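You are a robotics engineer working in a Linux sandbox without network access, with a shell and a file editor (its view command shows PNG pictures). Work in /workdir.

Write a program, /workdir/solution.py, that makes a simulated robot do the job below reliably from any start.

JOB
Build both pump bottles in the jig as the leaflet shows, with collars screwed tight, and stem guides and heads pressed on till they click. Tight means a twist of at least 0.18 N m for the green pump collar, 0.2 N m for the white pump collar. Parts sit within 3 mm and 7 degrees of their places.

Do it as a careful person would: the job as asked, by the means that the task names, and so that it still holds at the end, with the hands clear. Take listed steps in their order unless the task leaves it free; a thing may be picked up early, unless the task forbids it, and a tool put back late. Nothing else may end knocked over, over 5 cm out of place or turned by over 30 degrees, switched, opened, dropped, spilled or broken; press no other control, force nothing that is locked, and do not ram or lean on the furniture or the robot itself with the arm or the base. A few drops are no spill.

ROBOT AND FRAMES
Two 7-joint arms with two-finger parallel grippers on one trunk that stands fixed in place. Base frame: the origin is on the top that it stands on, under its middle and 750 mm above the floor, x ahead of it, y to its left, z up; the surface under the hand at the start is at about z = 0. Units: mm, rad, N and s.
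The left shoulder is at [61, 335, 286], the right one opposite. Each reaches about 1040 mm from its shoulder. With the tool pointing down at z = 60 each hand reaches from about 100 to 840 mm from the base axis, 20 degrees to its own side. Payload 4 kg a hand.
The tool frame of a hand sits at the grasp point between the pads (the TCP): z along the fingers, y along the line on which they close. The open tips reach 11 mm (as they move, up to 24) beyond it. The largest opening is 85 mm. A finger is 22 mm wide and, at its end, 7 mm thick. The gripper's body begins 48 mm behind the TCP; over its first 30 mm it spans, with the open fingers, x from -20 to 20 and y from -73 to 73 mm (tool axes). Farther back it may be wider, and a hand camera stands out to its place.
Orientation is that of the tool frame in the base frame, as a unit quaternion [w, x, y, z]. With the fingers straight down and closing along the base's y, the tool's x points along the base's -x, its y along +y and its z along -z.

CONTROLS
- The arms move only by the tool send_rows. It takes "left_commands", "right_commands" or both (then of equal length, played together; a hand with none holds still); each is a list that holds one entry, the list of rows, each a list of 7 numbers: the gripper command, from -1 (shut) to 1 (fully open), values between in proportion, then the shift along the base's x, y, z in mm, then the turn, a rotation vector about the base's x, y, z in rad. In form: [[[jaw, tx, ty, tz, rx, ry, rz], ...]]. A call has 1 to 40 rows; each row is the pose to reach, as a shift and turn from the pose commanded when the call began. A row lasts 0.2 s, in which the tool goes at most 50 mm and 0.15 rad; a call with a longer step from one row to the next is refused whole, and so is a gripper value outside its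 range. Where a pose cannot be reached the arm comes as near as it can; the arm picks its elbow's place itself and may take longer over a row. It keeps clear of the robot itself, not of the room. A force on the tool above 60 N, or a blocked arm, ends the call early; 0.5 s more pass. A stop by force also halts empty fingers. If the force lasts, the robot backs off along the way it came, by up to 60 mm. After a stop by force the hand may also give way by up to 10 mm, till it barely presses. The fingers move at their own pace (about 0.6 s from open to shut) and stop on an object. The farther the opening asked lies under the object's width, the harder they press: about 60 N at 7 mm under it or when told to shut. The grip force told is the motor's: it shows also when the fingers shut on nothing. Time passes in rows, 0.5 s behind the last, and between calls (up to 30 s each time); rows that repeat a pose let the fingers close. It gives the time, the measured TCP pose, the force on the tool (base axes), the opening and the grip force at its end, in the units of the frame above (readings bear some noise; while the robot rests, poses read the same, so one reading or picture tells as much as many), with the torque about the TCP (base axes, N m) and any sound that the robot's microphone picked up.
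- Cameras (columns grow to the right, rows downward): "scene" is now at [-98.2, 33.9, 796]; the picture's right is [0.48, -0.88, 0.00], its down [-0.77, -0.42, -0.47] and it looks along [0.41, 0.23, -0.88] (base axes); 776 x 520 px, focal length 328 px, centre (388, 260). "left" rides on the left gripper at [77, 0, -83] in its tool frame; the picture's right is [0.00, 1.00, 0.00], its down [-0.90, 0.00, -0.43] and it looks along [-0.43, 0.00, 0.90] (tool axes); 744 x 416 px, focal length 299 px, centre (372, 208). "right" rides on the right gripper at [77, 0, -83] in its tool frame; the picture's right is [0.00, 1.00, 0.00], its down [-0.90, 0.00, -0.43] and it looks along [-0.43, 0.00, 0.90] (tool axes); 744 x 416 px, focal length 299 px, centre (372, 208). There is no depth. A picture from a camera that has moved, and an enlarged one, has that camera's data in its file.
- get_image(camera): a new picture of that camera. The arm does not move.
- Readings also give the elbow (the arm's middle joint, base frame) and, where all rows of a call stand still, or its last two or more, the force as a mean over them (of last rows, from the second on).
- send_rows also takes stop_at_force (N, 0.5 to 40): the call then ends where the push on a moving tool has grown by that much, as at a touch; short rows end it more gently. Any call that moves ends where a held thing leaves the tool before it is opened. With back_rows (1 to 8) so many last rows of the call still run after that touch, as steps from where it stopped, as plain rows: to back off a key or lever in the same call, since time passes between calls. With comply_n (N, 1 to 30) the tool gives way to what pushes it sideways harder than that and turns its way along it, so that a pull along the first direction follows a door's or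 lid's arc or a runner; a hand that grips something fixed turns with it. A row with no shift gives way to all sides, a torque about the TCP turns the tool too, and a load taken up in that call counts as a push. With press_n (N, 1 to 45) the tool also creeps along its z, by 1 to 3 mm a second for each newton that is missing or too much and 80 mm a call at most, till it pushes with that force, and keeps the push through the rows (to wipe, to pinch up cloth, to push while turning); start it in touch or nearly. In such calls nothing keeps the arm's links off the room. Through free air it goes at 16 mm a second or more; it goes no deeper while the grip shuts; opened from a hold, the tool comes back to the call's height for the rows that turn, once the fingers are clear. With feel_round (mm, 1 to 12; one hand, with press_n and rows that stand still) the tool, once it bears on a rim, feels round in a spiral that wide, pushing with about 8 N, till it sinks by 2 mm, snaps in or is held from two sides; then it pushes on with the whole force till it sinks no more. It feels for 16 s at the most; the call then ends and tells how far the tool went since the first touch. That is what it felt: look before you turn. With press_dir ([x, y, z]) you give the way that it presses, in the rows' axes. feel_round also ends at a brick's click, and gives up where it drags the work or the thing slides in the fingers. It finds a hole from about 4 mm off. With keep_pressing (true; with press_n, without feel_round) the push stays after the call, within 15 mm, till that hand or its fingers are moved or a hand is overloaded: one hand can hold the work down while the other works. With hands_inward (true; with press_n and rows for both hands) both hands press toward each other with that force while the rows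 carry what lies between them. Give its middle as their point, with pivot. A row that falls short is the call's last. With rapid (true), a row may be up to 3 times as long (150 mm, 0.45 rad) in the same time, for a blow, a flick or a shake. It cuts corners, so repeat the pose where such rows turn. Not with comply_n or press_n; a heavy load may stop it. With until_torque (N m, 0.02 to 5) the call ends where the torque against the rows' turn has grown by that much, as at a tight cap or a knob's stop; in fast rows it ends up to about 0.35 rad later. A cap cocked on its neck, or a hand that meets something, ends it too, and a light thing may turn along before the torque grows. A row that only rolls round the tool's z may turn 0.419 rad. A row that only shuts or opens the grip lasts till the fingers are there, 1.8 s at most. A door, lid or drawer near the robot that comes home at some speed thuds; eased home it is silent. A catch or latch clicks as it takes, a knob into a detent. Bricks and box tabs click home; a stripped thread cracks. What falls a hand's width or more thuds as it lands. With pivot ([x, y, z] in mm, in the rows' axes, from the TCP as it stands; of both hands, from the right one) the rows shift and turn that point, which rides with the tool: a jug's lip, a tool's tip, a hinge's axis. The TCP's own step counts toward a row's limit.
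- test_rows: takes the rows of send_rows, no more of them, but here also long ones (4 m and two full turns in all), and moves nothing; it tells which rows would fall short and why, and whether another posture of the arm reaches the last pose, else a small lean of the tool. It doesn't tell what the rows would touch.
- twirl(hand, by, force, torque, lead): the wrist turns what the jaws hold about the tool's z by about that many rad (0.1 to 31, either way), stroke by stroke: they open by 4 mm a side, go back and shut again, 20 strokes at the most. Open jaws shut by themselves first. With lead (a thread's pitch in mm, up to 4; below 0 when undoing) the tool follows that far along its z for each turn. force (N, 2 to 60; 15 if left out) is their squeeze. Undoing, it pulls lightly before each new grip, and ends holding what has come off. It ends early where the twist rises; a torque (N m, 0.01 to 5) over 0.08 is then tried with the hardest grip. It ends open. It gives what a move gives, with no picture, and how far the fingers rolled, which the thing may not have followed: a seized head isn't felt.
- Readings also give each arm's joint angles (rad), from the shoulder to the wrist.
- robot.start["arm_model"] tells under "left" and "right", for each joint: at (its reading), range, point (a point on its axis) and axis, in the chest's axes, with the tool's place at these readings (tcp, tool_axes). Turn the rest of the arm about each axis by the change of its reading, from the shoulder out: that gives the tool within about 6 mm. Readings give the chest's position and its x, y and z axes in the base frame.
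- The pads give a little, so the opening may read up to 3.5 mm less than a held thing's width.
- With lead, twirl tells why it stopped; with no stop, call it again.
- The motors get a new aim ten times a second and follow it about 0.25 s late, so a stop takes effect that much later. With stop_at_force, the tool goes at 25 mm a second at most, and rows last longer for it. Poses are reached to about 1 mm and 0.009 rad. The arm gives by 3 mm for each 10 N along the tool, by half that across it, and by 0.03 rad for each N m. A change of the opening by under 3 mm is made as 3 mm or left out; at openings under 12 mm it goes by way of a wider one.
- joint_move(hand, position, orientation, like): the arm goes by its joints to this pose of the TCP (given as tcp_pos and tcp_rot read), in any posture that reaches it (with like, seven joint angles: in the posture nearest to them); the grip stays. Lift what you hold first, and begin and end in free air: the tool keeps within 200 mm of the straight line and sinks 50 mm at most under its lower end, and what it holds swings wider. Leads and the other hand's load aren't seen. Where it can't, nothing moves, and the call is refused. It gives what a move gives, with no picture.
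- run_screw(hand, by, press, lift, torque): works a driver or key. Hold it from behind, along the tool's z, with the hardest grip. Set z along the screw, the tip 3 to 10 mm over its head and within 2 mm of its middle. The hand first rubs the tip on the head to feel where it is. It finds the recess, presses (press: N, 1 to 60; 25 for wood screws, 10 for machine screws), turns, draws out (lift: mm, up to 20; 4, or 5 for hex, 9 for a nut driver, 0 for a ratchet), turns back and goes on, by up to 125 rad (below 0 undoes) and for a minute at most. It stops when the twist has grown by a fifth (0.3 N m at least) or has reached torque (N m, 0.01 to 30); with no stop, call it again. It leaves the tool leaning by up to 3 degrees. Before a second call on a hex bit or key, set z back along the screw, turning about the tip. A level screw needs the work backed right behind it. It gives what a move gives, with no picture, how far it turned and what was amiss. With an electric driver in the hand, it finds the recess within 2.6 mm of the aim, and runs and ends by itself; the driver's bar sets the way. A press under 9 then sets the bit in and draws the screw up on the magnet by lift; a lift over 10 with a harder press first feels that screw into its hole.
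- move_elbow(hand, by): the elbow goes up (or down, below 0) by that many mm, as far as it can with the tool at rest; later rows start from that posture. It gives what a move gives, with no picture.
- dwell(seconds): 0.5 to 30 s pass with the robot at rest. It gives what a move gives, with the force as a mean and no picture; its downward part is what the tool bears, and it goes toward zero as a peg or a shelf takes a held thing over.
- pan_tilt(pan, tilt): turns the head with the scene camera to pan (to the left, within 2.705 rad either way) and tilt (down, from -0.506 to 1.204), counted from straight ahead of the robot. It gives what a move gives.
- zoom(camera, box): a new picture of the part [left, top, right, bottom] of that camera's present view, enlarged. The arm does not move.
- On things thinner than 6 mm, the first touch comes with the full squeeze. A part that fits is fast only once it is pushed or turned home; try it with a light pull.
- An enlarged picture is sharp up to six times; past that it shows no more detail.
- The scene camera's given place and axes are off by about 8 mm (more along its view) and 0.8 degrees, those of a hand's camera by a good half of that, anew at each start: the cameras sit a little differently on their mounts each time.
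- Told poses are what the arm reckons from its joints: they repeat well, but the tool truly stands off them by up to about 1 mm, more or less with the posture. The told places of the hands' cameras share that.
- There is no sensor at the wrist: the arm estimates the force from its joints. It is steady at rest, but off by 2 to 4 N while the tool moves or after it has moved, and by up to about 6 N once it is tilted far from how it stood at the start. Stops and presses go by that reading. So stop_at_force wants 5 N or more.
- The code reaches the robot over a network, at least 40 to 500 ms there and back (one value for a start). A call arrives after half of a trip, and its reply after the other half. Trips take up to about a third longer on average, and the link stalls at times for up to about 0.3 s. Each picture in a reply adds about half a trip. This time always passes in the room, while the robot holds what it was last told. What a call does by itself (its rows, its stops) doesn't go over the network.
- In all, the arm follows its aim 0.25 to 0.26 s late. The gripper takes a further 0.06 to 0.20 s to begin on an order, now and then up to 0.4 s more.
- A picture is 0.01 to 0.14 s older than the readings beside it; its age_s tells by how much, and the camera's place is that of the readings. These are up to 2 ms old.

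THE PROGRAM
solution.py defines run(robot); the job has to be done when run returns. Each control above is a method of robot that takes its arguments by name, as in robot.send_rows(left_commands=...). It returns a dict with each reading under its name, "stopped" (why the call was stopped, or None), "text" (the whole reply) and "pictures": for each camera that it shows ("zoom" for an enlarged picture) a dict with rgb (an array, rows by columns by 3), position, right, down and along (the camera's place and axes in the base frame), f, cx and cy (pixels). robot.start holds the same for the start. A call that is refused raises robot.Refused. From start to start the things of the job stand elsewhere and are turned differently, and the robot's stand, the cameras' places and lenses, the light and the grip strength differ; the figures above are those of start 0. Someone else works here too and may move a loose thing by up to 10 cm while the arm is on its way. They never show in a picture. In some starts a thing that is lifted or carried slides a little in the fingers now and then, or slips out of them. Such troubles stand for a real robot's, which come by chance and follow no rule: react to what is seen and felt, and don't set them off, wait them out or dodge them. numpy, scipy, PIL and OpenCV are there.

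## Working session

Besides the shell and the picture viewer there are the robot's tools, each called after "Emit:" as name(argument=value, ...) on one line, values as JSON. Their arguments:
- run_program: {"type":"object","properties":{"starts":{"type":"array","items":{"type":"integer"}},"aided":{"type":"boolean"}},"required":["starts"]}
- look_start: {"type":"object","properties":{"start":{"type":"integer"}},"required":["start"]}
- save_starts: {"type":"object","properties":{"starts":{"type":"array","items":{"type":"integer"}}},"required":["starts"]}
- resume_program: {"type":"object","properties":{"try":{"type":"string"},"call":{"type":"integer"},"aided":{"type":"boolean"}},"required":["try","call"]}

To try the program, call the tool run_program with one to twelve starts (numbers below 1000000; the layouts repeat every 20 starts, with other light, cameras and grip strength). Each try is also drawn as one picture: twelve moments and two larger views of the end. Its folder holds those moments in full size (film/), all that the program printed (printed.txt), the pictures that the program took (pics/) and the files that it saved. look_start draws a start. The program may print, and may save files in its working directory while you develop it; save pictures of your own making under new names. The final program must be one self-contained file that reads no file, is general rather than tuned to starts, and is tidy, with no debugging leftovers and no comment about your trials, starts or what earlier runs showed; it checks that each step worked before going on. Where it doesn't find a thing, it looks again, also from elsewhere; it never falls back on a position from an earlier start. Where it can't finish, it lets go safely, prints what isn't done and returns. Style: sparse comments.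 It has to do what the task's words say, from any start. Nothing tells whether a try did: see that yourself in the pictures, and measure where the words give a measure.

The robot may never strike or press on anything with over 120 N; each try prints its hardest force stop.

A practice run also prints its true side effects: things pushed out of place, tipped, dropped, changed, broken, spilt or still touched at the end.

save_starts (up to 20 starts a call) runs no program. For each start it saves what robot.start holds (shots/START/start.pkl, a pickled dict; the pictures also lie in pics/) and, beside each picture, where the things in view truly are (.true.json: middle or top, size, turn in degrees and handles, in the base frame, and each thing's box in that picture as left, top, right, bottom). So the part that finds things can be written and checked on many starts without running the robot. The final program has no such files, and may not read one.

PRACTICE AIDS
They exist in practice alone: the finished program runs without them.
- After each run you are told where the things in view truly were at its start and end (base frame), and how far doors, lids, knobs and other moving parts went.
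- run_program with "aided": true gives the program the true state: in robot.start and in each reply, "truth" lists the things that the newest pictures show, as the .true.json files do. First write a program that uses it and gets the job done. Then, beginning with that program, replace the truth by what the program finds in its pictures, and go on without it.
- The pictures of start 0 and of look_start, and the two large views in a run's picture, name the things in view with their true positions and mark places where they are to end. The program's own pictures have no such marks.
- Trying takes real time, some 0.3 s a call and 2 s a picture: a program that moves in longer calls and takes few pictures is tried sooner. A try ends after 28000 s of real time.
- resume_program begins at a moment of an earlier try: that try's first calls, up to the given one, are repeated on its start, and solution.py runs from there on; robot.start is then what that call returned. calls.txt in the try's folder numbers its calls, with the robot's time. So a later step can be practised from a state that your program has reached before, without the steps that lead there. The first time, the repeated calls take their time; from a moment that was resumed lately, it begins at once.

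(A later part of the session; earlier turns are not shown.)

View /workdir/tmp/a.png

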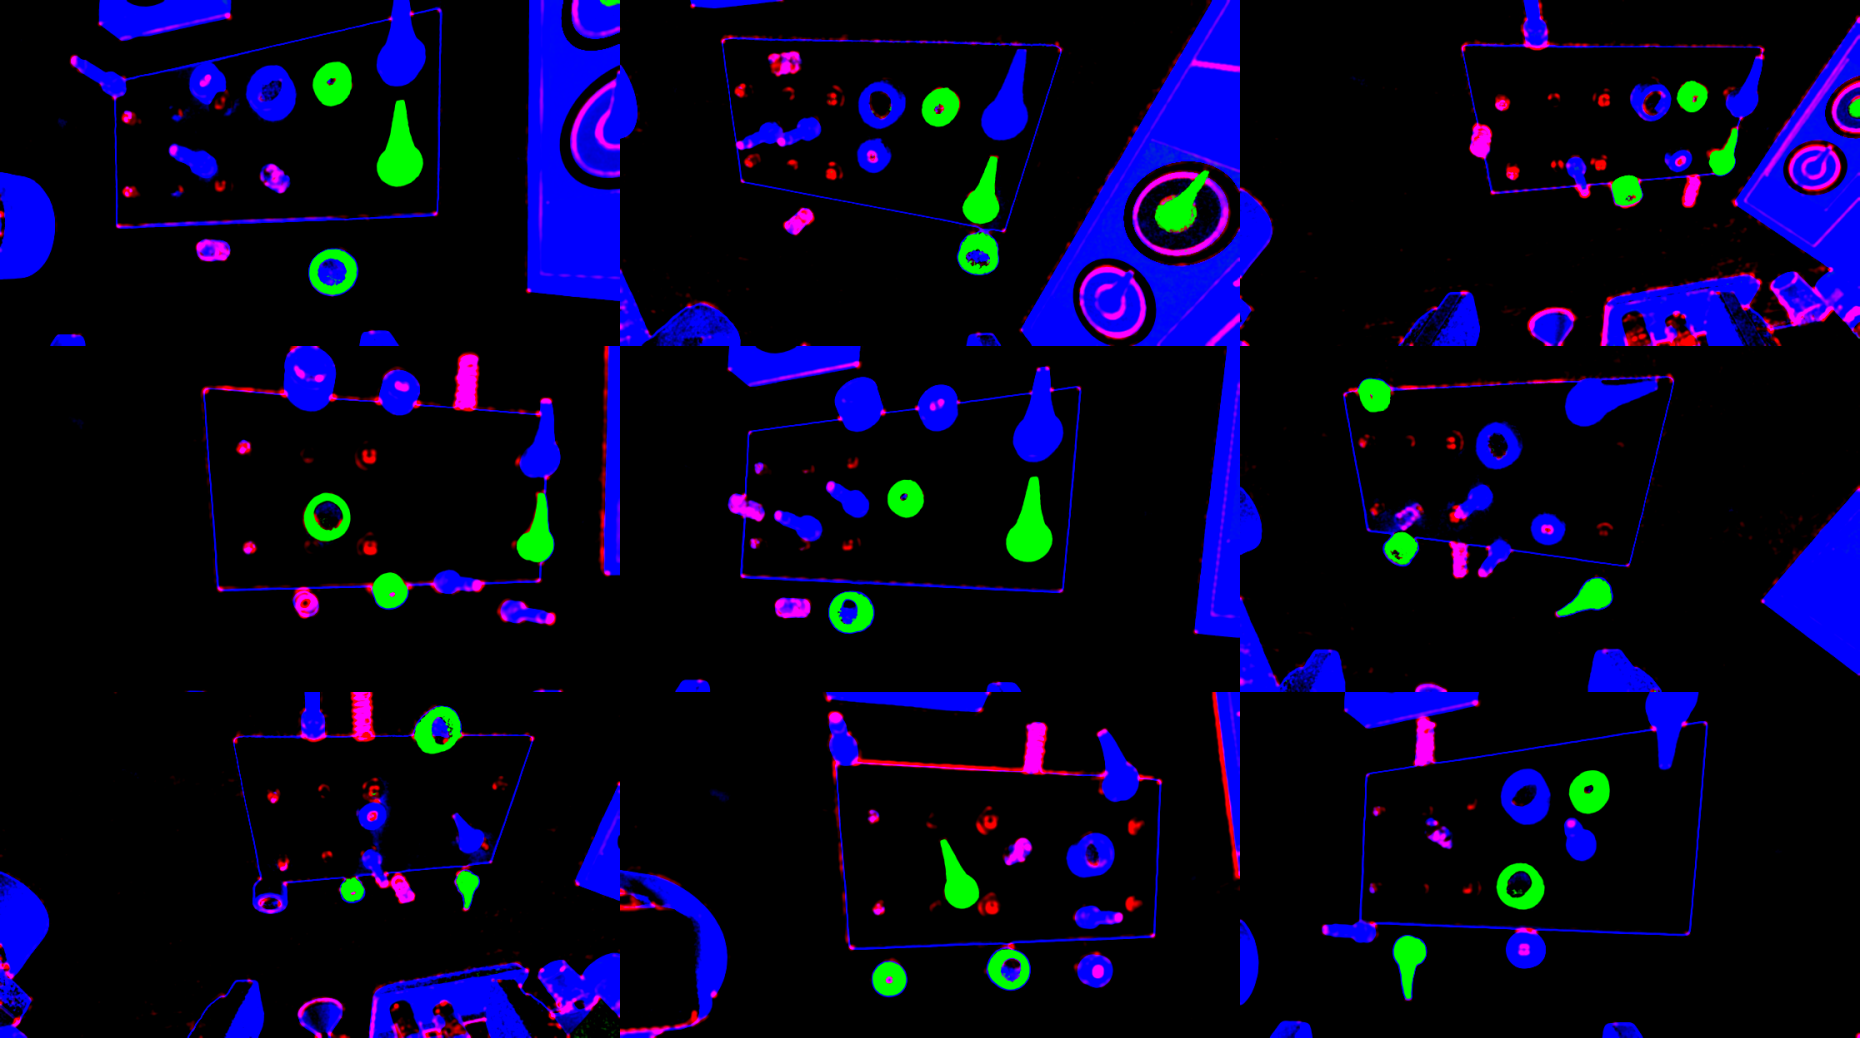

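```bash
cd /workdir && ls src dev tmp && wc -l src/*.py && cat src/a_geom.py src/b_view.py
```

```text
dev:
base.py
e1.py
e2.py
e3.py
e4.py
e5.py
e6.py
e7.py
e8.py
e9.py
kin.py
s1.py

src:
a_geom.py
b_view.py
c_parts.py
d_fit.py
e_arm.py
g_room.py
spy.py

tmp:
a.png
all.txt
b.png
c.png
cal.pkl
cal.py
col.py
dump.py
m.py
mont.py
o.sh
prof.py
rect.py
rp.py
sc0.png
sc1.png
sc2.png
sc3.png
sc4.png
sim.py
t.py
t1.py
t2.py
t3.py
t4.py
t5.py
t6.py
t7.py
t8.py
  208 src/a_geom.py
  165 src/b_view.py
  106 src/c_parts.py
   25 src/d_fit.py
  172 src/e_arm.py
   95 src/g_room.py
   35 src/spy.py
  806 total
"""Builds both pump bottles in the jig, following the leaflet."""
import copy
from dataclasses import dataclass

import cv2
import numpy as np
from scipy import ndimage
from scipy.optimize import least_squares
from scipy.spatial.transform import Rotation

UP = np.array([0., 0., 1.])


class Trouble(Exception):
    """A step did not go as planned."""


# ---------------------------------------------------------------- geometry

def vec(*values):
    return np.array(values, float)


def norm(v):
    return np.linalg.norm(v, axis=-1)


def unit(v):
    return v / np.maximum(norm(v), 1e-9)[..., None]


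def heading(angle):
    return np.stack([np.cos(angle), np.sin(angle), 0 * np.asarray(angle)], -1)


def turn(rotvec):
    rotvec = np.asarray(rotvec, float)
    return Rotation.from_rotvec(rotvec.reshape(-1, 3)).as_matrix().reshape(rotvec.shape + (3,))


def about(axis, angle):
    return turn(np.asarray(angle, float)[..., None] * np.eye(3)[axis])


def rotvec(R):
    return Rotation.from_matrix(R).as_rotvec()


def swing(a, b):
    """The smallest turn that takes direction a to direction b."""
    cross = np.cross(a, b)
    return turn(unit(cross + 1e-7 * vec(1, 0, 0)) * np.arctan2(norm(cross), (a * b).sum(-1))[..., None])


def lean(axis):
    return np.arccos(np.clip(axis[..., 2], -1, 1))


def wrap(angle):
    return (angle + np.pi) % (2 * np.pi) - np.pi


def grid(*axes):
    return np.stack(np.meshgrid(*axes, indexing='ij'), -1).astype(float)


def apply(R, v):
    return (R @ v[..., None])[..., 0]


def cheapest(cost, count):
    """Indices of the lowest costs; 99 and more means impossible."""
    order = np.argsort(cost, axis=None)[:count]
    return np.unravel_index(order[cost.flat[order] < 99], cost.shape)


def outside(q):
    return norm(np.maximum(q, 0)) + np.minimum(q.max(-1), 0)


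class Box:
    def __init__(self, centre, R, half):
        self.centre, self.R, self.half = centre, R, vec(*half)
        self.size = norm(self.half)

    def distance(self, X):
        return outside(abs((X - self.centre) @ self.R) - self.half)

    def hides(self, eye, X):
        """Whether the box lies between the eye and each point."""
        start, ray = (eye - self.centre) @ self.R, (X - eye) @ self.R + 1e-9
        a, b = (-self.half - start) / ray, (self.half - start) / ray
        return np.maximum(np.minimum(a, b).max(-1), 0) < np.minimum(np.maximum(a, b).min(-1), 1)


class Rod:
    """A cylinder from a to b, grown all round by pad."""

    def __init__(self, a, b, radius, pad=0.):
        self.centre, self.axis, self.half = (a + b) / 2, unit(b - a), norm(b - a) / 2
        self.radius, self.pad = radius, pad
        self.size = np.hypot(self.half, radius) + pad

    def distance(self, X):
        d = X - self.centre
        along = d @ self.axis
        across = np.sqrt(np.maximum((d * d).sum(-1) - along ** 2, 0))
        return outside(np.stack([across - self.radius, abs(along) - self.half], -1)) - self.pad


def ball(centre, radius):
    return Rod(centre, centre + UP / 1000, 0, radius)


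def block(low, high):
    low, high = vec(*low), vec(*high)
    return Box((low + high) / 2, np.eye(3), (high - low) / 2)


def clearance(X, radii, solids, cap=25.):
    """Least distance of each set of spheres (..., n, 3) from the solids."""
    flat, r = X.reshape(-1, 3), np.broadcast_to(radii, X.shape[:-1]).ravel()
    least = np.full(len(flat), cap)
    square = (flat * flat).sum(1)
    for s in solids:
        near = np.flatnonzero(square - 2 * flat @ s.centre + s.centre @ s.centre < (s.size + r + cap) ** 2)
        least[near] = np.minimum(least[near], s.distance(flat[near]) - r[near])
    return least.reshape(X.shape[:-1]).min(-1)


# ---------------------------------------------------------------- the arms' shape and reach

UPPER_ARM, FOREARM, HAND = 420.8, 314.4, 309.5
SHOULDER = {'left': vec(60, 330, 285.8), 'right': vec(60, -330, 285.8)}
JOINT_SIGNS = {'left': vec(-1, 1, 1, 1, 1, 1, 1), 'right': vec(1, 1, -1, 1, -1, 1, -1)}
PAD_HALF = 11.


def tip_reach(gap):
    return np.sqrt(57.15 ** 2 - (gap / 2 - 5.85) ** 2) - 32.85


def finger_points(gap):
    tip = tip_reach(gap)
    section = [(0, 0), (7, 0), (0, 8), (7, 8), (14, 8), (0, 18), (14, 18), (0, 28), (14, 28)]
    return np.array([(x, side * (gap / 2 + y), tip - z)
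                     for x in (-PAD_HALF, -4, 4, PAD_HALF) for side in (-1, 1) for y, z in section])


def hand_spheres(gap):
    """Centres in the tool frame and radii, margins included."""
    link, knuckle = vec(gap / 2 + 19, tip_reach(gap) - 48), vec(48 + gap / 12, -66 - gap / 5)
    paired = [(0, *link, 20), (0, *(link + knuckle) / 2, 21), (0, *knuckle, 23), (0, 12, -68, 25), (58, 22, -145, 31)]
    single = [(0, 0, -105, 44), (0, 0, -145, 44), (-41, 0, -92, 27), (-41, 0, -112, 27), (77, 0, -94, 30)]
    single += [(0, 0, -z, 50) for z in (190, 230, 270, HAND)]
    rows = np.array(single + paired + [(x, -y, z, r) for x, y, z, r in paired])
    return rows[:, :3], rows[:, 3]


def arm_spheres(side, elbow, wrist):
    upper = [SHOULDER[side] + f * (elbow - SHOULDER[side]) for f in (.4, .6, .8, 1)]
    lower = [elbow + f * (wrist - elbow) for f in (.25, .5, .75)]
    return np.stack(upper + lower, -2), vec(55, 55, 60, 68, 58, 50, 50)


def forward(side, u):
    """Tool place, tool axes, elbow and wrist for joint angles u."""
    upper = about(2, u[..., 0]) @ about(1, u[..., 1])
    lower = upper @ about(2, u[..., 2]) @ about(1, u[..., 3])
    R = lower @ about(2, u[..., 4]) @ about(1, u[..., 5]) @ about(2, u[..., 6] - np.pi)
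    elbow = SHOULDER[side] + UPPER_ARM * upper[..., 2]
    wrist = elbow + FOREARM * lower[..., 2]
    return wrist + HAND * R[..., 2], R, elbow, wrist


def inverse(side, p, R, swivel):
    """Joint angles with the elbow swung to the left by swivel, and the margin to the arm's limits in mm."""
    w = p - HAND * R[..., 2] - SHOULDER[side]
    d = norm(w)
    along = (d * d + UPPER_ARM ** 2 - FOREARM ** 2) / (2 * d)
    out = np.sqrt(np.maximum(UPPER_ARM ** 2 - along ** 2, 1))
    left = unit(np.cross(UP, w))
    e = along[..., None] * unit(w) + out[..., None] * (np.cos(swivel) * np.cross(unit(w), left) + np.sin(swivel) * left)
    back = np.where((unit(e[..., :2]) * unit(w[..., :2])).sum(-1) < -.3, -1, 1)
    u1, u2 = np.arctan2(back * e[..., 1], back * e[..., 0]), back * lean(unit(e))
    upper = about(2, u1) @ about(1, u2)
    f = unit(apply(upper.swapaxes(-1, -2), w - e))
    u3, u4 = np.arctan2(f[..., 1], f[..., 0]), lean(f)
    M = (upper @ about(2, u3) @ about(1, u4)).swapaxes(-1, -2) @ R @ about(2, np.pi)
    flip = np.where(abs(np.arctan2(M[..., 1, 2], M[..., 0, 2])) > 2.2, -1, 1)
    u5, u6 = np.arctan2(flip * M[..., 1, 2], flip * M[..., 0, 2]), flip * lean(M[..., 2])
    u7 = np.arctan2(flip * M[..., 2, 1], -flip * M[..., 2, 0])
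    u = np.stack([u1, u2, u3, u4, u5, u6, u7], -1)
    joints = (vec(2.6, 2.1, 2.6, 9, 2.6, 1.95, 2.9) - abs(u)).min(-1)
    return u, np.minimum.reduce([d - 246, 730 - d, 100 * joints, 100 * (abs(u6) - .2)])


def awkwardness(u):
    """Grows where the arm winds itself up or leans back over its shoulder."""
    return np.maximum(abs(u[..., [0, 2, 4]]) - vec(1.4, .9, 1.3), 0).sum(-1) + 2 * np.maximum(-u[..., 1], 0)


def finger_boxes(p, R, gap):
    """What the fingers hide from their own camera."""
    tip = tip_reach(gap)
    blocks = [((gap / 2 + 3.5, tip - 20), (PAD_HALF + .4, 3.9, 20.4)), ((gap / 2 + 10, tip - 28), (PAD_HALF, 5, 22)),
              ((gap / 2 + 22, tip - 55), (17, 22, 22))]
    return [Box(p + R @ vec(0, side * y, z), R, half) for (y, z), half in blocks for side in (-1, 1)]


# ---------------------------------------------------------------- pictures

class View:
    """A picture with its camera's corrected place and axes."""

    def __init__(self, picture, cast=np.zeros(3)):
        self.rgb = np.asarray(picture['rgb'])
        self.height, self.width = self.rgb.shape[:2]
        self.f = picture['f']
        self.middle = vec(picture['cx'] - .5, picture['cy'] - .5)
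        axes = np.stack([picture['right'], picture['down'], picture['along']], 1)
        self.told = vec(*picture['position']), Rotation.from_matrix(axes).as_matrix()
        self.eye, self.axes = self.told
        self.cast, self.hand, self.screens = cast, None, []

    def correct(self, correction):
        place, axes = self.told
        self.eye, self.axes = place + axes @ correction[:3], axes @ turn(correction[3:] / 100)

    def project(self, X):
        q = (X - self.eye) @ self.axes
        return q[..., :2] / np.maximum(q[..., 2:], 1) * self.f + self.middle

    def scale(self, X):
        """Pixels to the millimetre at X."""
        return self.f / np.maximum((X - self.eye) @ self.axes[:, 2], 1)

    def rays(self, uv):
        return np.concatenate([(uv - self.middle) / self.f, np.ones(uv.shape[:-1] + (1,))], -1) @ self.axes.T

    def on_plane(self, uv, z):
        ray = self.rays(uv)
        return self.eye + ray * ((z - self.eye[2]) / ray[..., 2:])

    def shows(self, uv, border=3):
        return ((uv > border) & (uv < vec(self.width, self.height) - 1 - border)).all(-1)

    def rectified(self, X):
        return sample(self.rgb, self.project(X)).astype(np.float32)


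def sample(image, uv):
    flat = uv.reshape(-1, 2).astype(np.float32)
    count = len(flat)
    flat = np.pad(flat, ((0, -count % 512), (0, 0))).reshape(-1, 512, 2)
    values = cv2.remap(image, flat, None, cv2.INTER_LINEAR, borderMode=cv2.BORDER_REPLICATE)
    return values.reshape(-1, *image.shape[2:])[:count].reshape(uv.shape[:-1] + image.shape[2:])


def tones(rgb):
    """Log brightness, redness and blueness."""
    r, g, b = np.moveaxis(np.log(rgb.astype(np.float32) + 8), -1, 0)
    return np.stack([(r + g + b) / 3, r - g, b - g], -1)


def strongest(values, offsets):
    """Where each row of values peaks, between the samples, and how high; the ends do not count."""
    rows, index = np.arange(len(values)), values[:, 1:-1].argmax(1) + 1
    a, b, c = (values[rows, index + k] for k in (-1, 0, 1))
    place = index + np.clip(.5 * (a - c) / np.minimum(a - 2 * b + c, -1e-9), -1, 1)
    return np.interp(place, np.arange(len(offsets)), offsets), b * (b >= np.maximum(a, c))


def bright_edge(view, X, toward, reach):
    """Pixels near the points X where the picture turns brighter toward the given side, and which points have one."""
    offsets = np.linspace(-reach, reach, 61)
    bright = view.rectified(X[:, None] + toward[:, None] * offsets[:, None]).sum(-1)
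    shift, strength = strongest(ndimage.gaussian_filter1d(bright, 3, axis=1, order=1, mode='nearest'), offsets)
    uv = view.project(X + toward * shift[:, None])
    return uv, view.shows(uv) & (strength > .5 * np.median(strength))


# ---------------------------------------------------------------- the jig and the room round it

JIG_TOP, RING_RADIUS, SOCKET_SPACING = 32., 40., 94.


def find_rings(view, centre, reach, step):
    """Rough centres of the blue and the orange ring, or None."""
    span = np.arange(-reach, reach, step)
    X = grid(centre[0] + span, centre[1] + span, [JIG_TOP])[:, :, 0]
    rgb = view.rectified(X)
    blue = (rgb[..., 2] - rgb[..., 0]) / (rgb.sum(-1) + 30) * view.shows(view.project(X))
    radius = norm(grid(*[np.arange(-(48 // step), 48 // step + 1) * step] * 2))
    band, round_it = (abs(radius - 36.5) < 3), (abs(radius - 44) < 2.5) | (abs(radius - 29.5) < 2)
    kernel = (band / band.sum() - round_it / round_it.sum()).astype(np.float32)
    response = cv2.filter2D(blue.astype(np.float32), -1, kernel)

    def peaks(r):
        at = np.argwhere((r == ndimage.maximum_filter(r, 7)) & (r > .025))
        return [(r[i, j], X[i, j]) for i, j in at]
    pairs = [(min(a, b), A, B) for a, A in peaks(response) for b, B in peaks(-response)
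             if abs(norm(A - B) - SOCKET_SPACING) < 7]
    return np.array(max(pairs, key=lambda pair: pair[0])[1:]) if pairs else None


def ring_edge(view, centre):
    """Pixels on the outer edge of a coloured ring."""
    rays = heading(np.linspace(0, 2 * np.pi, 90, endpoint=False))
    uv, found = bright_edge(view, centre + RING_RADIUS * rays, rays, 3.)
    return uv[found]


def pad_misfit(view, gap):
    """Finds two sharp edges on each fingertip; returns a function that tells how far off the camera sees them."""
    p, R = view.hand
    rows = [(side * (gap / 2 + 1.35), z, side, 0) for side in (-1, 1) for z in np.linspace(8, 34, 12)]
    rows += [(side * (gap / 2 + y), 37.4, 0, 1) for side in (-1, 1) for y in np.linspace(2.7, 5.7, 10)]
    X = p + np.array([(PAD_HALF, y, tip_reach(gap) - z) for y, z, _, _ in rows]) @ R.T
    toward = np.array([(0, y, z) for _, _, y, z in rows]) @ R.T
    uv, found = bright_edge(view, X, toward, 2.5)

    def misfit(correction):
        view.correct(correction)
        return 8 * ((view.eye - X) * unit(np.cross(view.rays(uv), np.cross(toward, R[:, 0])))).sum(1)[found]
    return misfit


def fit_rings(views, edges, rough, correction=None, more=lambda correction: []):
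    """Socket centres from the rings' edges; without a correction given, the camera's is fitted too."""
    blue, orange = rough

    def sockets(x):
        return vec(x[0], x[1], JIG_TOP) + np.outer([.5, -.5], SOCKET_SPACING * heading(x[2]))

    def misfit(x):
        parts = [[4 * (x[3] - RING_RADIUS)]]
        if correction is None:
            parts += [x[4:] / vec(8, 8, 12, 1, 1, 1), more(x[4:])]
        for view, rings in zip(views, edges):
            view.correct(x[4:] if correction is None else correction)
            parts += [norm(view.on_plane(uv, JIG_TOP) - c) - x[3] for uv, c in zip(rings, sockets(x))]
        return np.concatenate(parts)
    x = np.r_[(blue + orange)[:2] / 2, np.arctan2(*(blue - orange)[1::-1]), RING_RADIUS, np.zeros(6 * (correction is None))]
    for scale in (2., .5):
        x = least_squares(misfit, x, loss='soft_l1', f_scale=scale).x
    return sockets(x), x[4:], np.median(abs(misfit(x)))


def best_border(view, score, origins, directions, length):
    """Of the given lines on the table, the one across which score rises most (toward the line's left)."""
    along = np.linspace(*length, 60)[:, None]
    best = -np.inf, None, None
    for direction in directions:
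        left = np.cross(UP, direction)
        line = origins[:, None, None] + (along * direction)[:, None] + vec(-11, -5, 5, 11)[:, None] * left
        values = score(tones(view.rectified(line)))
        rise = np.maximum(values[..., 2:].min(-1) - values[..., :2].max(-1), 0).mean(1)
        rise = ndimage.gaussian_filter1d(rise, 1.5)
        best = max(best, (rise.max(), origins[rise.argmax()], left), key=lambda b: b[0])
    return best


def room_borders(view, jig):
    """The foot lines of the wall and of the leaflet, each as a point and the way into it."""
    def not_wood(t):
        return 1 - np.clip((t[..., 1] - t[..., 2] - .3) / .2, 0, 1)
    foot = vec(jig[0], jig[1], 0)
    wall = best_border(view, not_wood, foot + np.outer(np.arange(250, 600, 2), [0, 1, 0]),
                       heading(np.radians(np.arange(-4, 5))), (100, 480))
    leaflet = best_border(view, lambda t: not_wood(t) * (t[..., 0] > 4.2), foot + np.outer(np.arange(150, 450, 2), [1, 0, 0]),
                          heading(np.radians(np.arange(-110, -69, 2))), (-90, 230))
    return wall, leaflet
```

```bash
cd /workdir && cat src/c_parts.py src/d_fit.py src/spy.py mk.sh tmp/rp.py
```

```text
# ---------------------------------------------------------------- the parts

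CIRCLE = heading(np.linspace(0, 2 * np.pi, 48, endpoint=False))


def lathe(*profile):
    """Points of a convex solid of revolution, from pairs of height and radius."""
    return np.concatenate([r * CIRCLE + z * UP for z, r in profile])


@dataclass
class Kind:
    """A shape in its own frame: the origin at its foot, z along its axis, x along a spout."""
    name: str
    pieces: list
    rods: list
    width: float
    holds: tuple
    seat: float
    mouth: float = 0.

    def __post_init__(self):
        self.height = max(piece[:, 2].max() for piece in self.pieces)


SPOUT = np.array([(x, side * y, z) for x, y, low, high in ((10, 7.5, 17.5, 21.5), (37, 2.7, 15.5, 18.5)) for side in (-1, 1)
                  for z in (low, high)])
SPHERE = [(4.4 - 4.4 * np.cos(a), 4.4 * np.sin(a)) for a in np.linspace(.2, np.pi - .2, 9)]

BOTTLE = Kind('bottle', [lathe((0, 26), (3, 29), (88, 29), (95, 26.5), (100, 21), (104, 12)), lathe((104, 12), (122, 12))],
              [(0, 94, 29), (94, 103, 24), (103, 122, 12)], 24., (107., 122.), 8.)
CHAMBER = Kind('chamber', [lathe((0, 3), (57, 3)), lathe((57, 4.2), (62.5, 4.2)), lathe((62.5, 4.2), (72, 9.8), (126, 9.8)),
                           lathe((113, 12), (116, 12))], [(0, 62, 4), (62, 126, 9.8), (113, 116, 12)], 19.6, (117.5, 126.), 17., 8.2)
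BALL = Kind('ball', [lathe(*SPHERE)], [(0, 8.8, 4.4)], 8.8, (2., 8.8), 84.6)
SPRING = Kind('spring', [lathe((.5, 6.8), (29.5, 6.8))], [(0, 30, 6.8)], 13.6, (17., 30.), 90.)
PISTON = Kind('piston', [lathe((0, 4), (45, 4)), lathe((6, 7.8), (16.5, 7.8)), lathe((45, 3.2), (54, 3.2))],
              [(0, 54, 4), (6, 16.5, 7.8)], 8., (33., 45.), 114.)
COLLAR = Kind('collar', [lathe((0, 14.55), (17, 14.55), (18.5, 13.3))], [(0, 18.5, 14.6)], 29.1, (6., 17.), 114.5, 10.3)
GUIDE = Kind('guide', [lathe((0, 11.8), (11, 11.8), (12, 10.9))], [(0, 12, 11.8)], 23.6, (4.5, 11.), 134., 4.4)
HEAD = Kind('head', [lathe((0, 5.4), (8.5, 5.4)), lathe((8.5, 10.8), (18, 10.8)), lathe((19.5, 12), (21, 12), (22, 9)), SPOUT],
            [(0, 8.5, 5.4), (8.5, 22, 12)], 24., (12., 21.), 159.5)


class Part:
    """A part, or a guess at one; its outline counts only from the height bare upward."""

    def __init__(self, kind, colour, foot, R, bare=0.):
        self.kind, self.colour, self.foot, self.R, self.bare = kind, colour, foot, R, bare
        self.placed, self.score = False, 0.

    def __str__(self):
        return f'{self.colour} {self.kind.name}' if self.colour in ('blue', 'brown', 'green', 'white') else self.kind.name

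    def at(self, height):
        return self.foot + height * self.R[:, 2]

    def middle(self):
        return self.at((self.kind.height + self.bare) / 2)

    def points(self):
        P = np.concatenate(self.kind.pieces)
        return self.foot + P[P[:, 2] >= self.bare] @ self.R.T

    def solids(self):
        rods = [Rod(self.at(low), self.at(high), r) for low, high, r in self.kind.rods]
        if self.kind is HEAD:
            rods.append(Rod(self.at(19), self.at(18) + 37 * self.R[:, 0], 4.5))
        return rods

    def screens(self):
        """Boxes that stand for it where it hides something."""
        boxes = [Box(self.at((low + high) / 2), self.R, (.9 * r, .9 * r, (high - low) / 2)) for low, high, r in self.kind.rods]
        return boxes + ([Box(self.at(19) + 23 * self.R[:, 0], self.R, (14, 6, 3))] if self.kind is HEAD else [])

    def outline(self, view, screens=()):
        """Points on its visible outline, their pixels, outward normals, and which of them rim its mouth."""
        clouds = [self.foot + piece @ self.R.T for piece in self.kind.pieces]
        if self.kind.mouth and (view.eye - self.at(self.kind.height)) @ self.R[:, 2] > 30:
            clouds.append(self.at(self.kind.height) + self.kind.mouth * CIRCLE @ self.R.T)
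        hulls = []
        for X in clouds:
            uv = view.project(X)
            order = cv2.convexHull(uv.astype(np.float32), returnPoints=False)[:, 0]
            order = np.r_[order, order[0]]
            step = np.diff(uv[order], axis=0)
            hulls.append((X[order], uv[order], unit(step[:, ::-1] * vec(1, -1)), np.r_[0, np.cumsum(norm(step))]))
        scale, rows = view.scale(self.middle()), []
        spacing = scale * (1 + (self.kind.height - self.bare) / 50)
        for k, (X, uv, normals, run) in enumerate(hulls):
            at = np.arange(spacing / 2, run[-1], spacing)
            edge = np.searchsorted(run, at) - 1
            share = ((at - run[edge]) / np.diff(run)[edge])[:, None]
            points = X[edge] + share * (X[edge + 1] - X[edge])
            pixels, inner = view.project(points), k == len(self.kind.pieces)
            keep = (points - self.foot) @ self.R[:, 2] >= self.bare - .1
            for j, (_, corners, outward, _) in enumerate(hulls[:len(self.kind.pieces)]):
                if j != k and not inner:
                    keep &= (pixels @ outward.T - (corners[:-1] * outward).sum(1)).max(1) > .4 * scale
            rows.append((points[keep], pixels[keep], normals[edge][keep], np.full(keep.sum(), inner)))
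        X, uv, n, inner = (np.concatenate(column) for column in zip(*rows))
        keep = view.shows(uv, 1.5 * scale)
        beside = X + .7 * n @ view.axes[:, :2].T
        for screen in (*view.screens, *screens):
            if norm(np.cross(screen.centre - view.eye, unit(self.middle() - view.eye))) < screen.size + self.kind.height / 2 + 30:
                keep &= ~screen.hides(view.eye, beside)
        return X[keep], uv[keep], n[keep], inner[keep]
# ---------------------------------------------------------------- matching parts to pictures

def ramp(values, zero, one):
    return np.clip((values - zero) / (one - zero), 0, 1)


def blurred(image, sigma):
    return cv2.GaussianBlur(image, (0, 0), max(sigma, .6))


def develop(view, X):
    """Adds a view's tones, and maps of how well each pixel suits each colour of part near X."""
    scale = view.scale(X)
    view.tones = (tones(blurred(view.rgb.astype(np.float32), .1 * scale)) - view.cast).astype(np.float32)
    bright, red, blue = np.moveaxis(blurred(view.tones, .4 * scale), -1, 0)
    warm = red - blue
    green = ramp(-red - blue, .03, .11) * ramp(warm, .1, -.1)
    board = warm[(warm > -.36) & (warm < -.17) & (green < .1)]
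    board = np.median(board) if board.size > warm.size / 20 else -.27
    light = view.tones[..., 0]
    ripple = blurred(abs(light - cv2.medianBlur(np.uint8(light * 40), 2 * int(1.5 * scale + .5) + 1) / np.float32(40)), 1.2 * scale)
    pale = ramp(warm, board + .04, board + .1) * ramp(warm, .35, .15) * (1 - green)
    view.maps = {'green': green, 'white': pale, 'cream': pale, 'steel': ramp(ripple, .035, .1) * (1 - green),
                 'blue': ramp(warm, -.33, -.45), 'brown': ramp(warm, -.05, .2)}
    return view

import sys, pickle, time, traceback
np.set_printoptions(precision=2, suppress=True, linewidth=220)
_spy = None
def note(*a):
    print('[%d %.0fs]' % (len(_spy.log), _spy.now) if _spy else '', *a, flush=True)
class Spy:
    def __init__(s, robot):
        s._r = robot; s.start = robot.start; s.Refused = robot.Refused; s.now = 0
        s.log = [('start', {}, s._slim(robot.start))]; s.truth = {}
    def _slim(s, r):
        r = dict(r)
        r['pictures'] = {k: {a: b for a, b in p.items() if a != 'rgb'} for k, p in (r.get('pictures') or {}).items()}
        return r
    def __getattr__(s, name):
        f = getattr(s._r, name)
        def g(**k):
            try: r = f(**k)
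            except s.Refused as e:
                s.log.append((name, k, str(e))); raise
            s.log.append((name, k, s._slim(r))); s.now = r.get('time', s.now)
            x = [l for l in r['text'].split('\n') if l.startswith(('heard', 'stopped')) or 'leant' in l]
            if x: note('   TEXT', name, x)
            return r
        return g
_run = run
def run(robot):
    global _spy
    so = sys.stdout; sys.stdout = open('out.txt', 'w'); _spy = Spy(robot); t0 = time.process_time()
    try: _run(_spy)
    except Exception: traceback.print_exc(file=sys.stdout)
    finally:
        note('cpu %.0f' % (time.process_time() - t0))
        pickle.dump(_spy.log, open('log.pkl', 'wb')); sys.stdout.close(); sys.stdout = so
        print(''.join(l[:200] for l in open('out.txt').readlines()[-3:]))
# sh mk.sh -> final solution.py ; sh mk.sh dev [extra.py] -> with logging
cd /workdir
python3 - "$@" <<'PY'
import sys,glob
dev=len(sys.argv)>1
files=sorted(glob.glob('src/?_*.py'))+sys.argv[2:]+(['src/spy.py'] if dev else [])
s='\n\n\n'.join(open(f).read().strip('\n') for f in files)+'\n'
if not dev:
    s=''.join(l for l in s.splitlines(True) if not l.rstrip().endswith('#dbg')).replace('Refused as refusal','Refused')
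open('solution.py','w').write(s); compile(s,'solution.py','exec'); print(len(s.splitlines()),'lines')
PY
"""replay helpers: from tmp.rp import *"""
import pickle,glob,os,sys,time,re
import numpy as np, cv2
np.set_printoptions(precision=2,suppress=True,linewidth=220)
def note(*a): print(*a)
for _f in sorted(glob.glob('/workdir/src/?_*.py')): exec(compile(open(_f).read(),_f,'exec'))
def folder(r): return r if os.path.isdir(r) else sorted(glob.glob('/workdir/runs/'+r+'*'))[-1]
class End(Exception): pass
class Replay:
    class Refused(Exception): pass
    def __init__(s,run):
        s.dir=folder(run); s.all=pickle.load(open(s.dir+'/log.pkl','rb')); s.log=[0]
        s.files={}
        for f in glob.glob(s.dir+'/pics/*.png'):
            n,c=os.path.basename(f)[:-4].split('_'); s.files[int(n),c]=f
        s.order=sorted(k for k in s.files if k[0]>0)
        mine=[(i,c) for i,l in enumerate(s.all) if i and not isinstance(l[2],str) for c in l[2]['pictures']]
        s.map=dict(zip(mine,s.order)); s.start=s.reply(0)
    def reply(s,i):
        r=dict(s.all[i][2]); r['pictures']={c:dict(p,rgb=cv2.imread(s.files[s.map[i,c] if i else (0,c)])[:,:,::-1].copy()) for c,p in r['pictures'].items()}
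        return r
    def __getattr__(s,name):
        def g(**k):
            i=len(s.log)
            if i>=len(s.all) or s.all[i][0]!=name: raise End(f'{i} {name} {k}')
            s.log.append(0)
            if isinstance(s.all[i][2],str): raise s.Refused(s.all[i][2])
            return s.reply(i)
        return g
    def state(s,i): return next(l[2] for l in s.all[i::-1] if not isinstance(l[2],str) and 'left_tcp_pos' in l[2])
    def zooms(s): return [i for i,l in enumerate(s.all) if l[0]=='zoom']
    def view(s,i):
        r=s.reply(i); h=s.all[i][1]['camera']
        if 'arms' not in s.__dict__:
            s.arms={k:Arm(s,k,dict(s.start)) for k in SHOULDER}
            F=[[vec(*map(float,x.split())) for x in m] for m in re.findall(r'fit \[(.*?)\] \[(.*?)\] \[(.*?)\]',open(s.dir+'/out.txt').read())]
            if '/023_' in s.dir and os.path.exists('/workdir/tmp/cal.pkl'):
                c=pickle.load(open('/workdir/tmp/cal.pkl','rb'))[s.dir[-3:]]; F=[(c[k][0][:,:2],c[k][1],c[k][2]*vec(0,1,1)) for k in ('right','left')]
            for k,f in zip(('right','left'),F): s.arms[k].correction,s.arms[k].cast=f[1:]; s.sockets=np.c_[f[0].reshape(2,2),[32,32]]
        a=s.arms[h]; a.readings=s.state(i); v=a.view(r['pictures']['zoom']); v.side=h; v.truth=r.get('truth'); v.index=i; v.state=a.readings
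        return v
def montage(ims,n=3,w=560,out='/workdir/tmp/a.png'):
    a=[cv2.resize(np.ascontiguousarray(im[:,:,::-1]),(w,int(w*im.shape[0]/im.shape[1])),interpolation=cv2.INTER_AREA) for im in ims]
    h=max(x.shape[0] for x in a); a=[np.pad(x,((0,h-x.shape[0]),(0,0),(0,0))) for x in a]
    while len(a)%n: a.append(0*a[0])
    cv2.imwrite(out,np.vstack([np.hstack(a[i:i+n]) for i in range(0,len(a),n)]))
def dots(im,uv,c=(255,0,0),r=1):
    for p in np.reshape(uv,(-1,2)):
        if np.isfinite(p).all() and abs(p).max()<5000: cv2.circle(im,(int(round(p[0]*8)),int(round(p[1]*8))),r*8,c,-1,cv2.LINE_AA,3)

def truth(r):
    T={}
    for l in r.all:
        if not isinstance(l[2],str):
            for t in l[2].get('truth') or []: T[t['name'],tuple(t['centre'])]=t
    return list(T.values())
```

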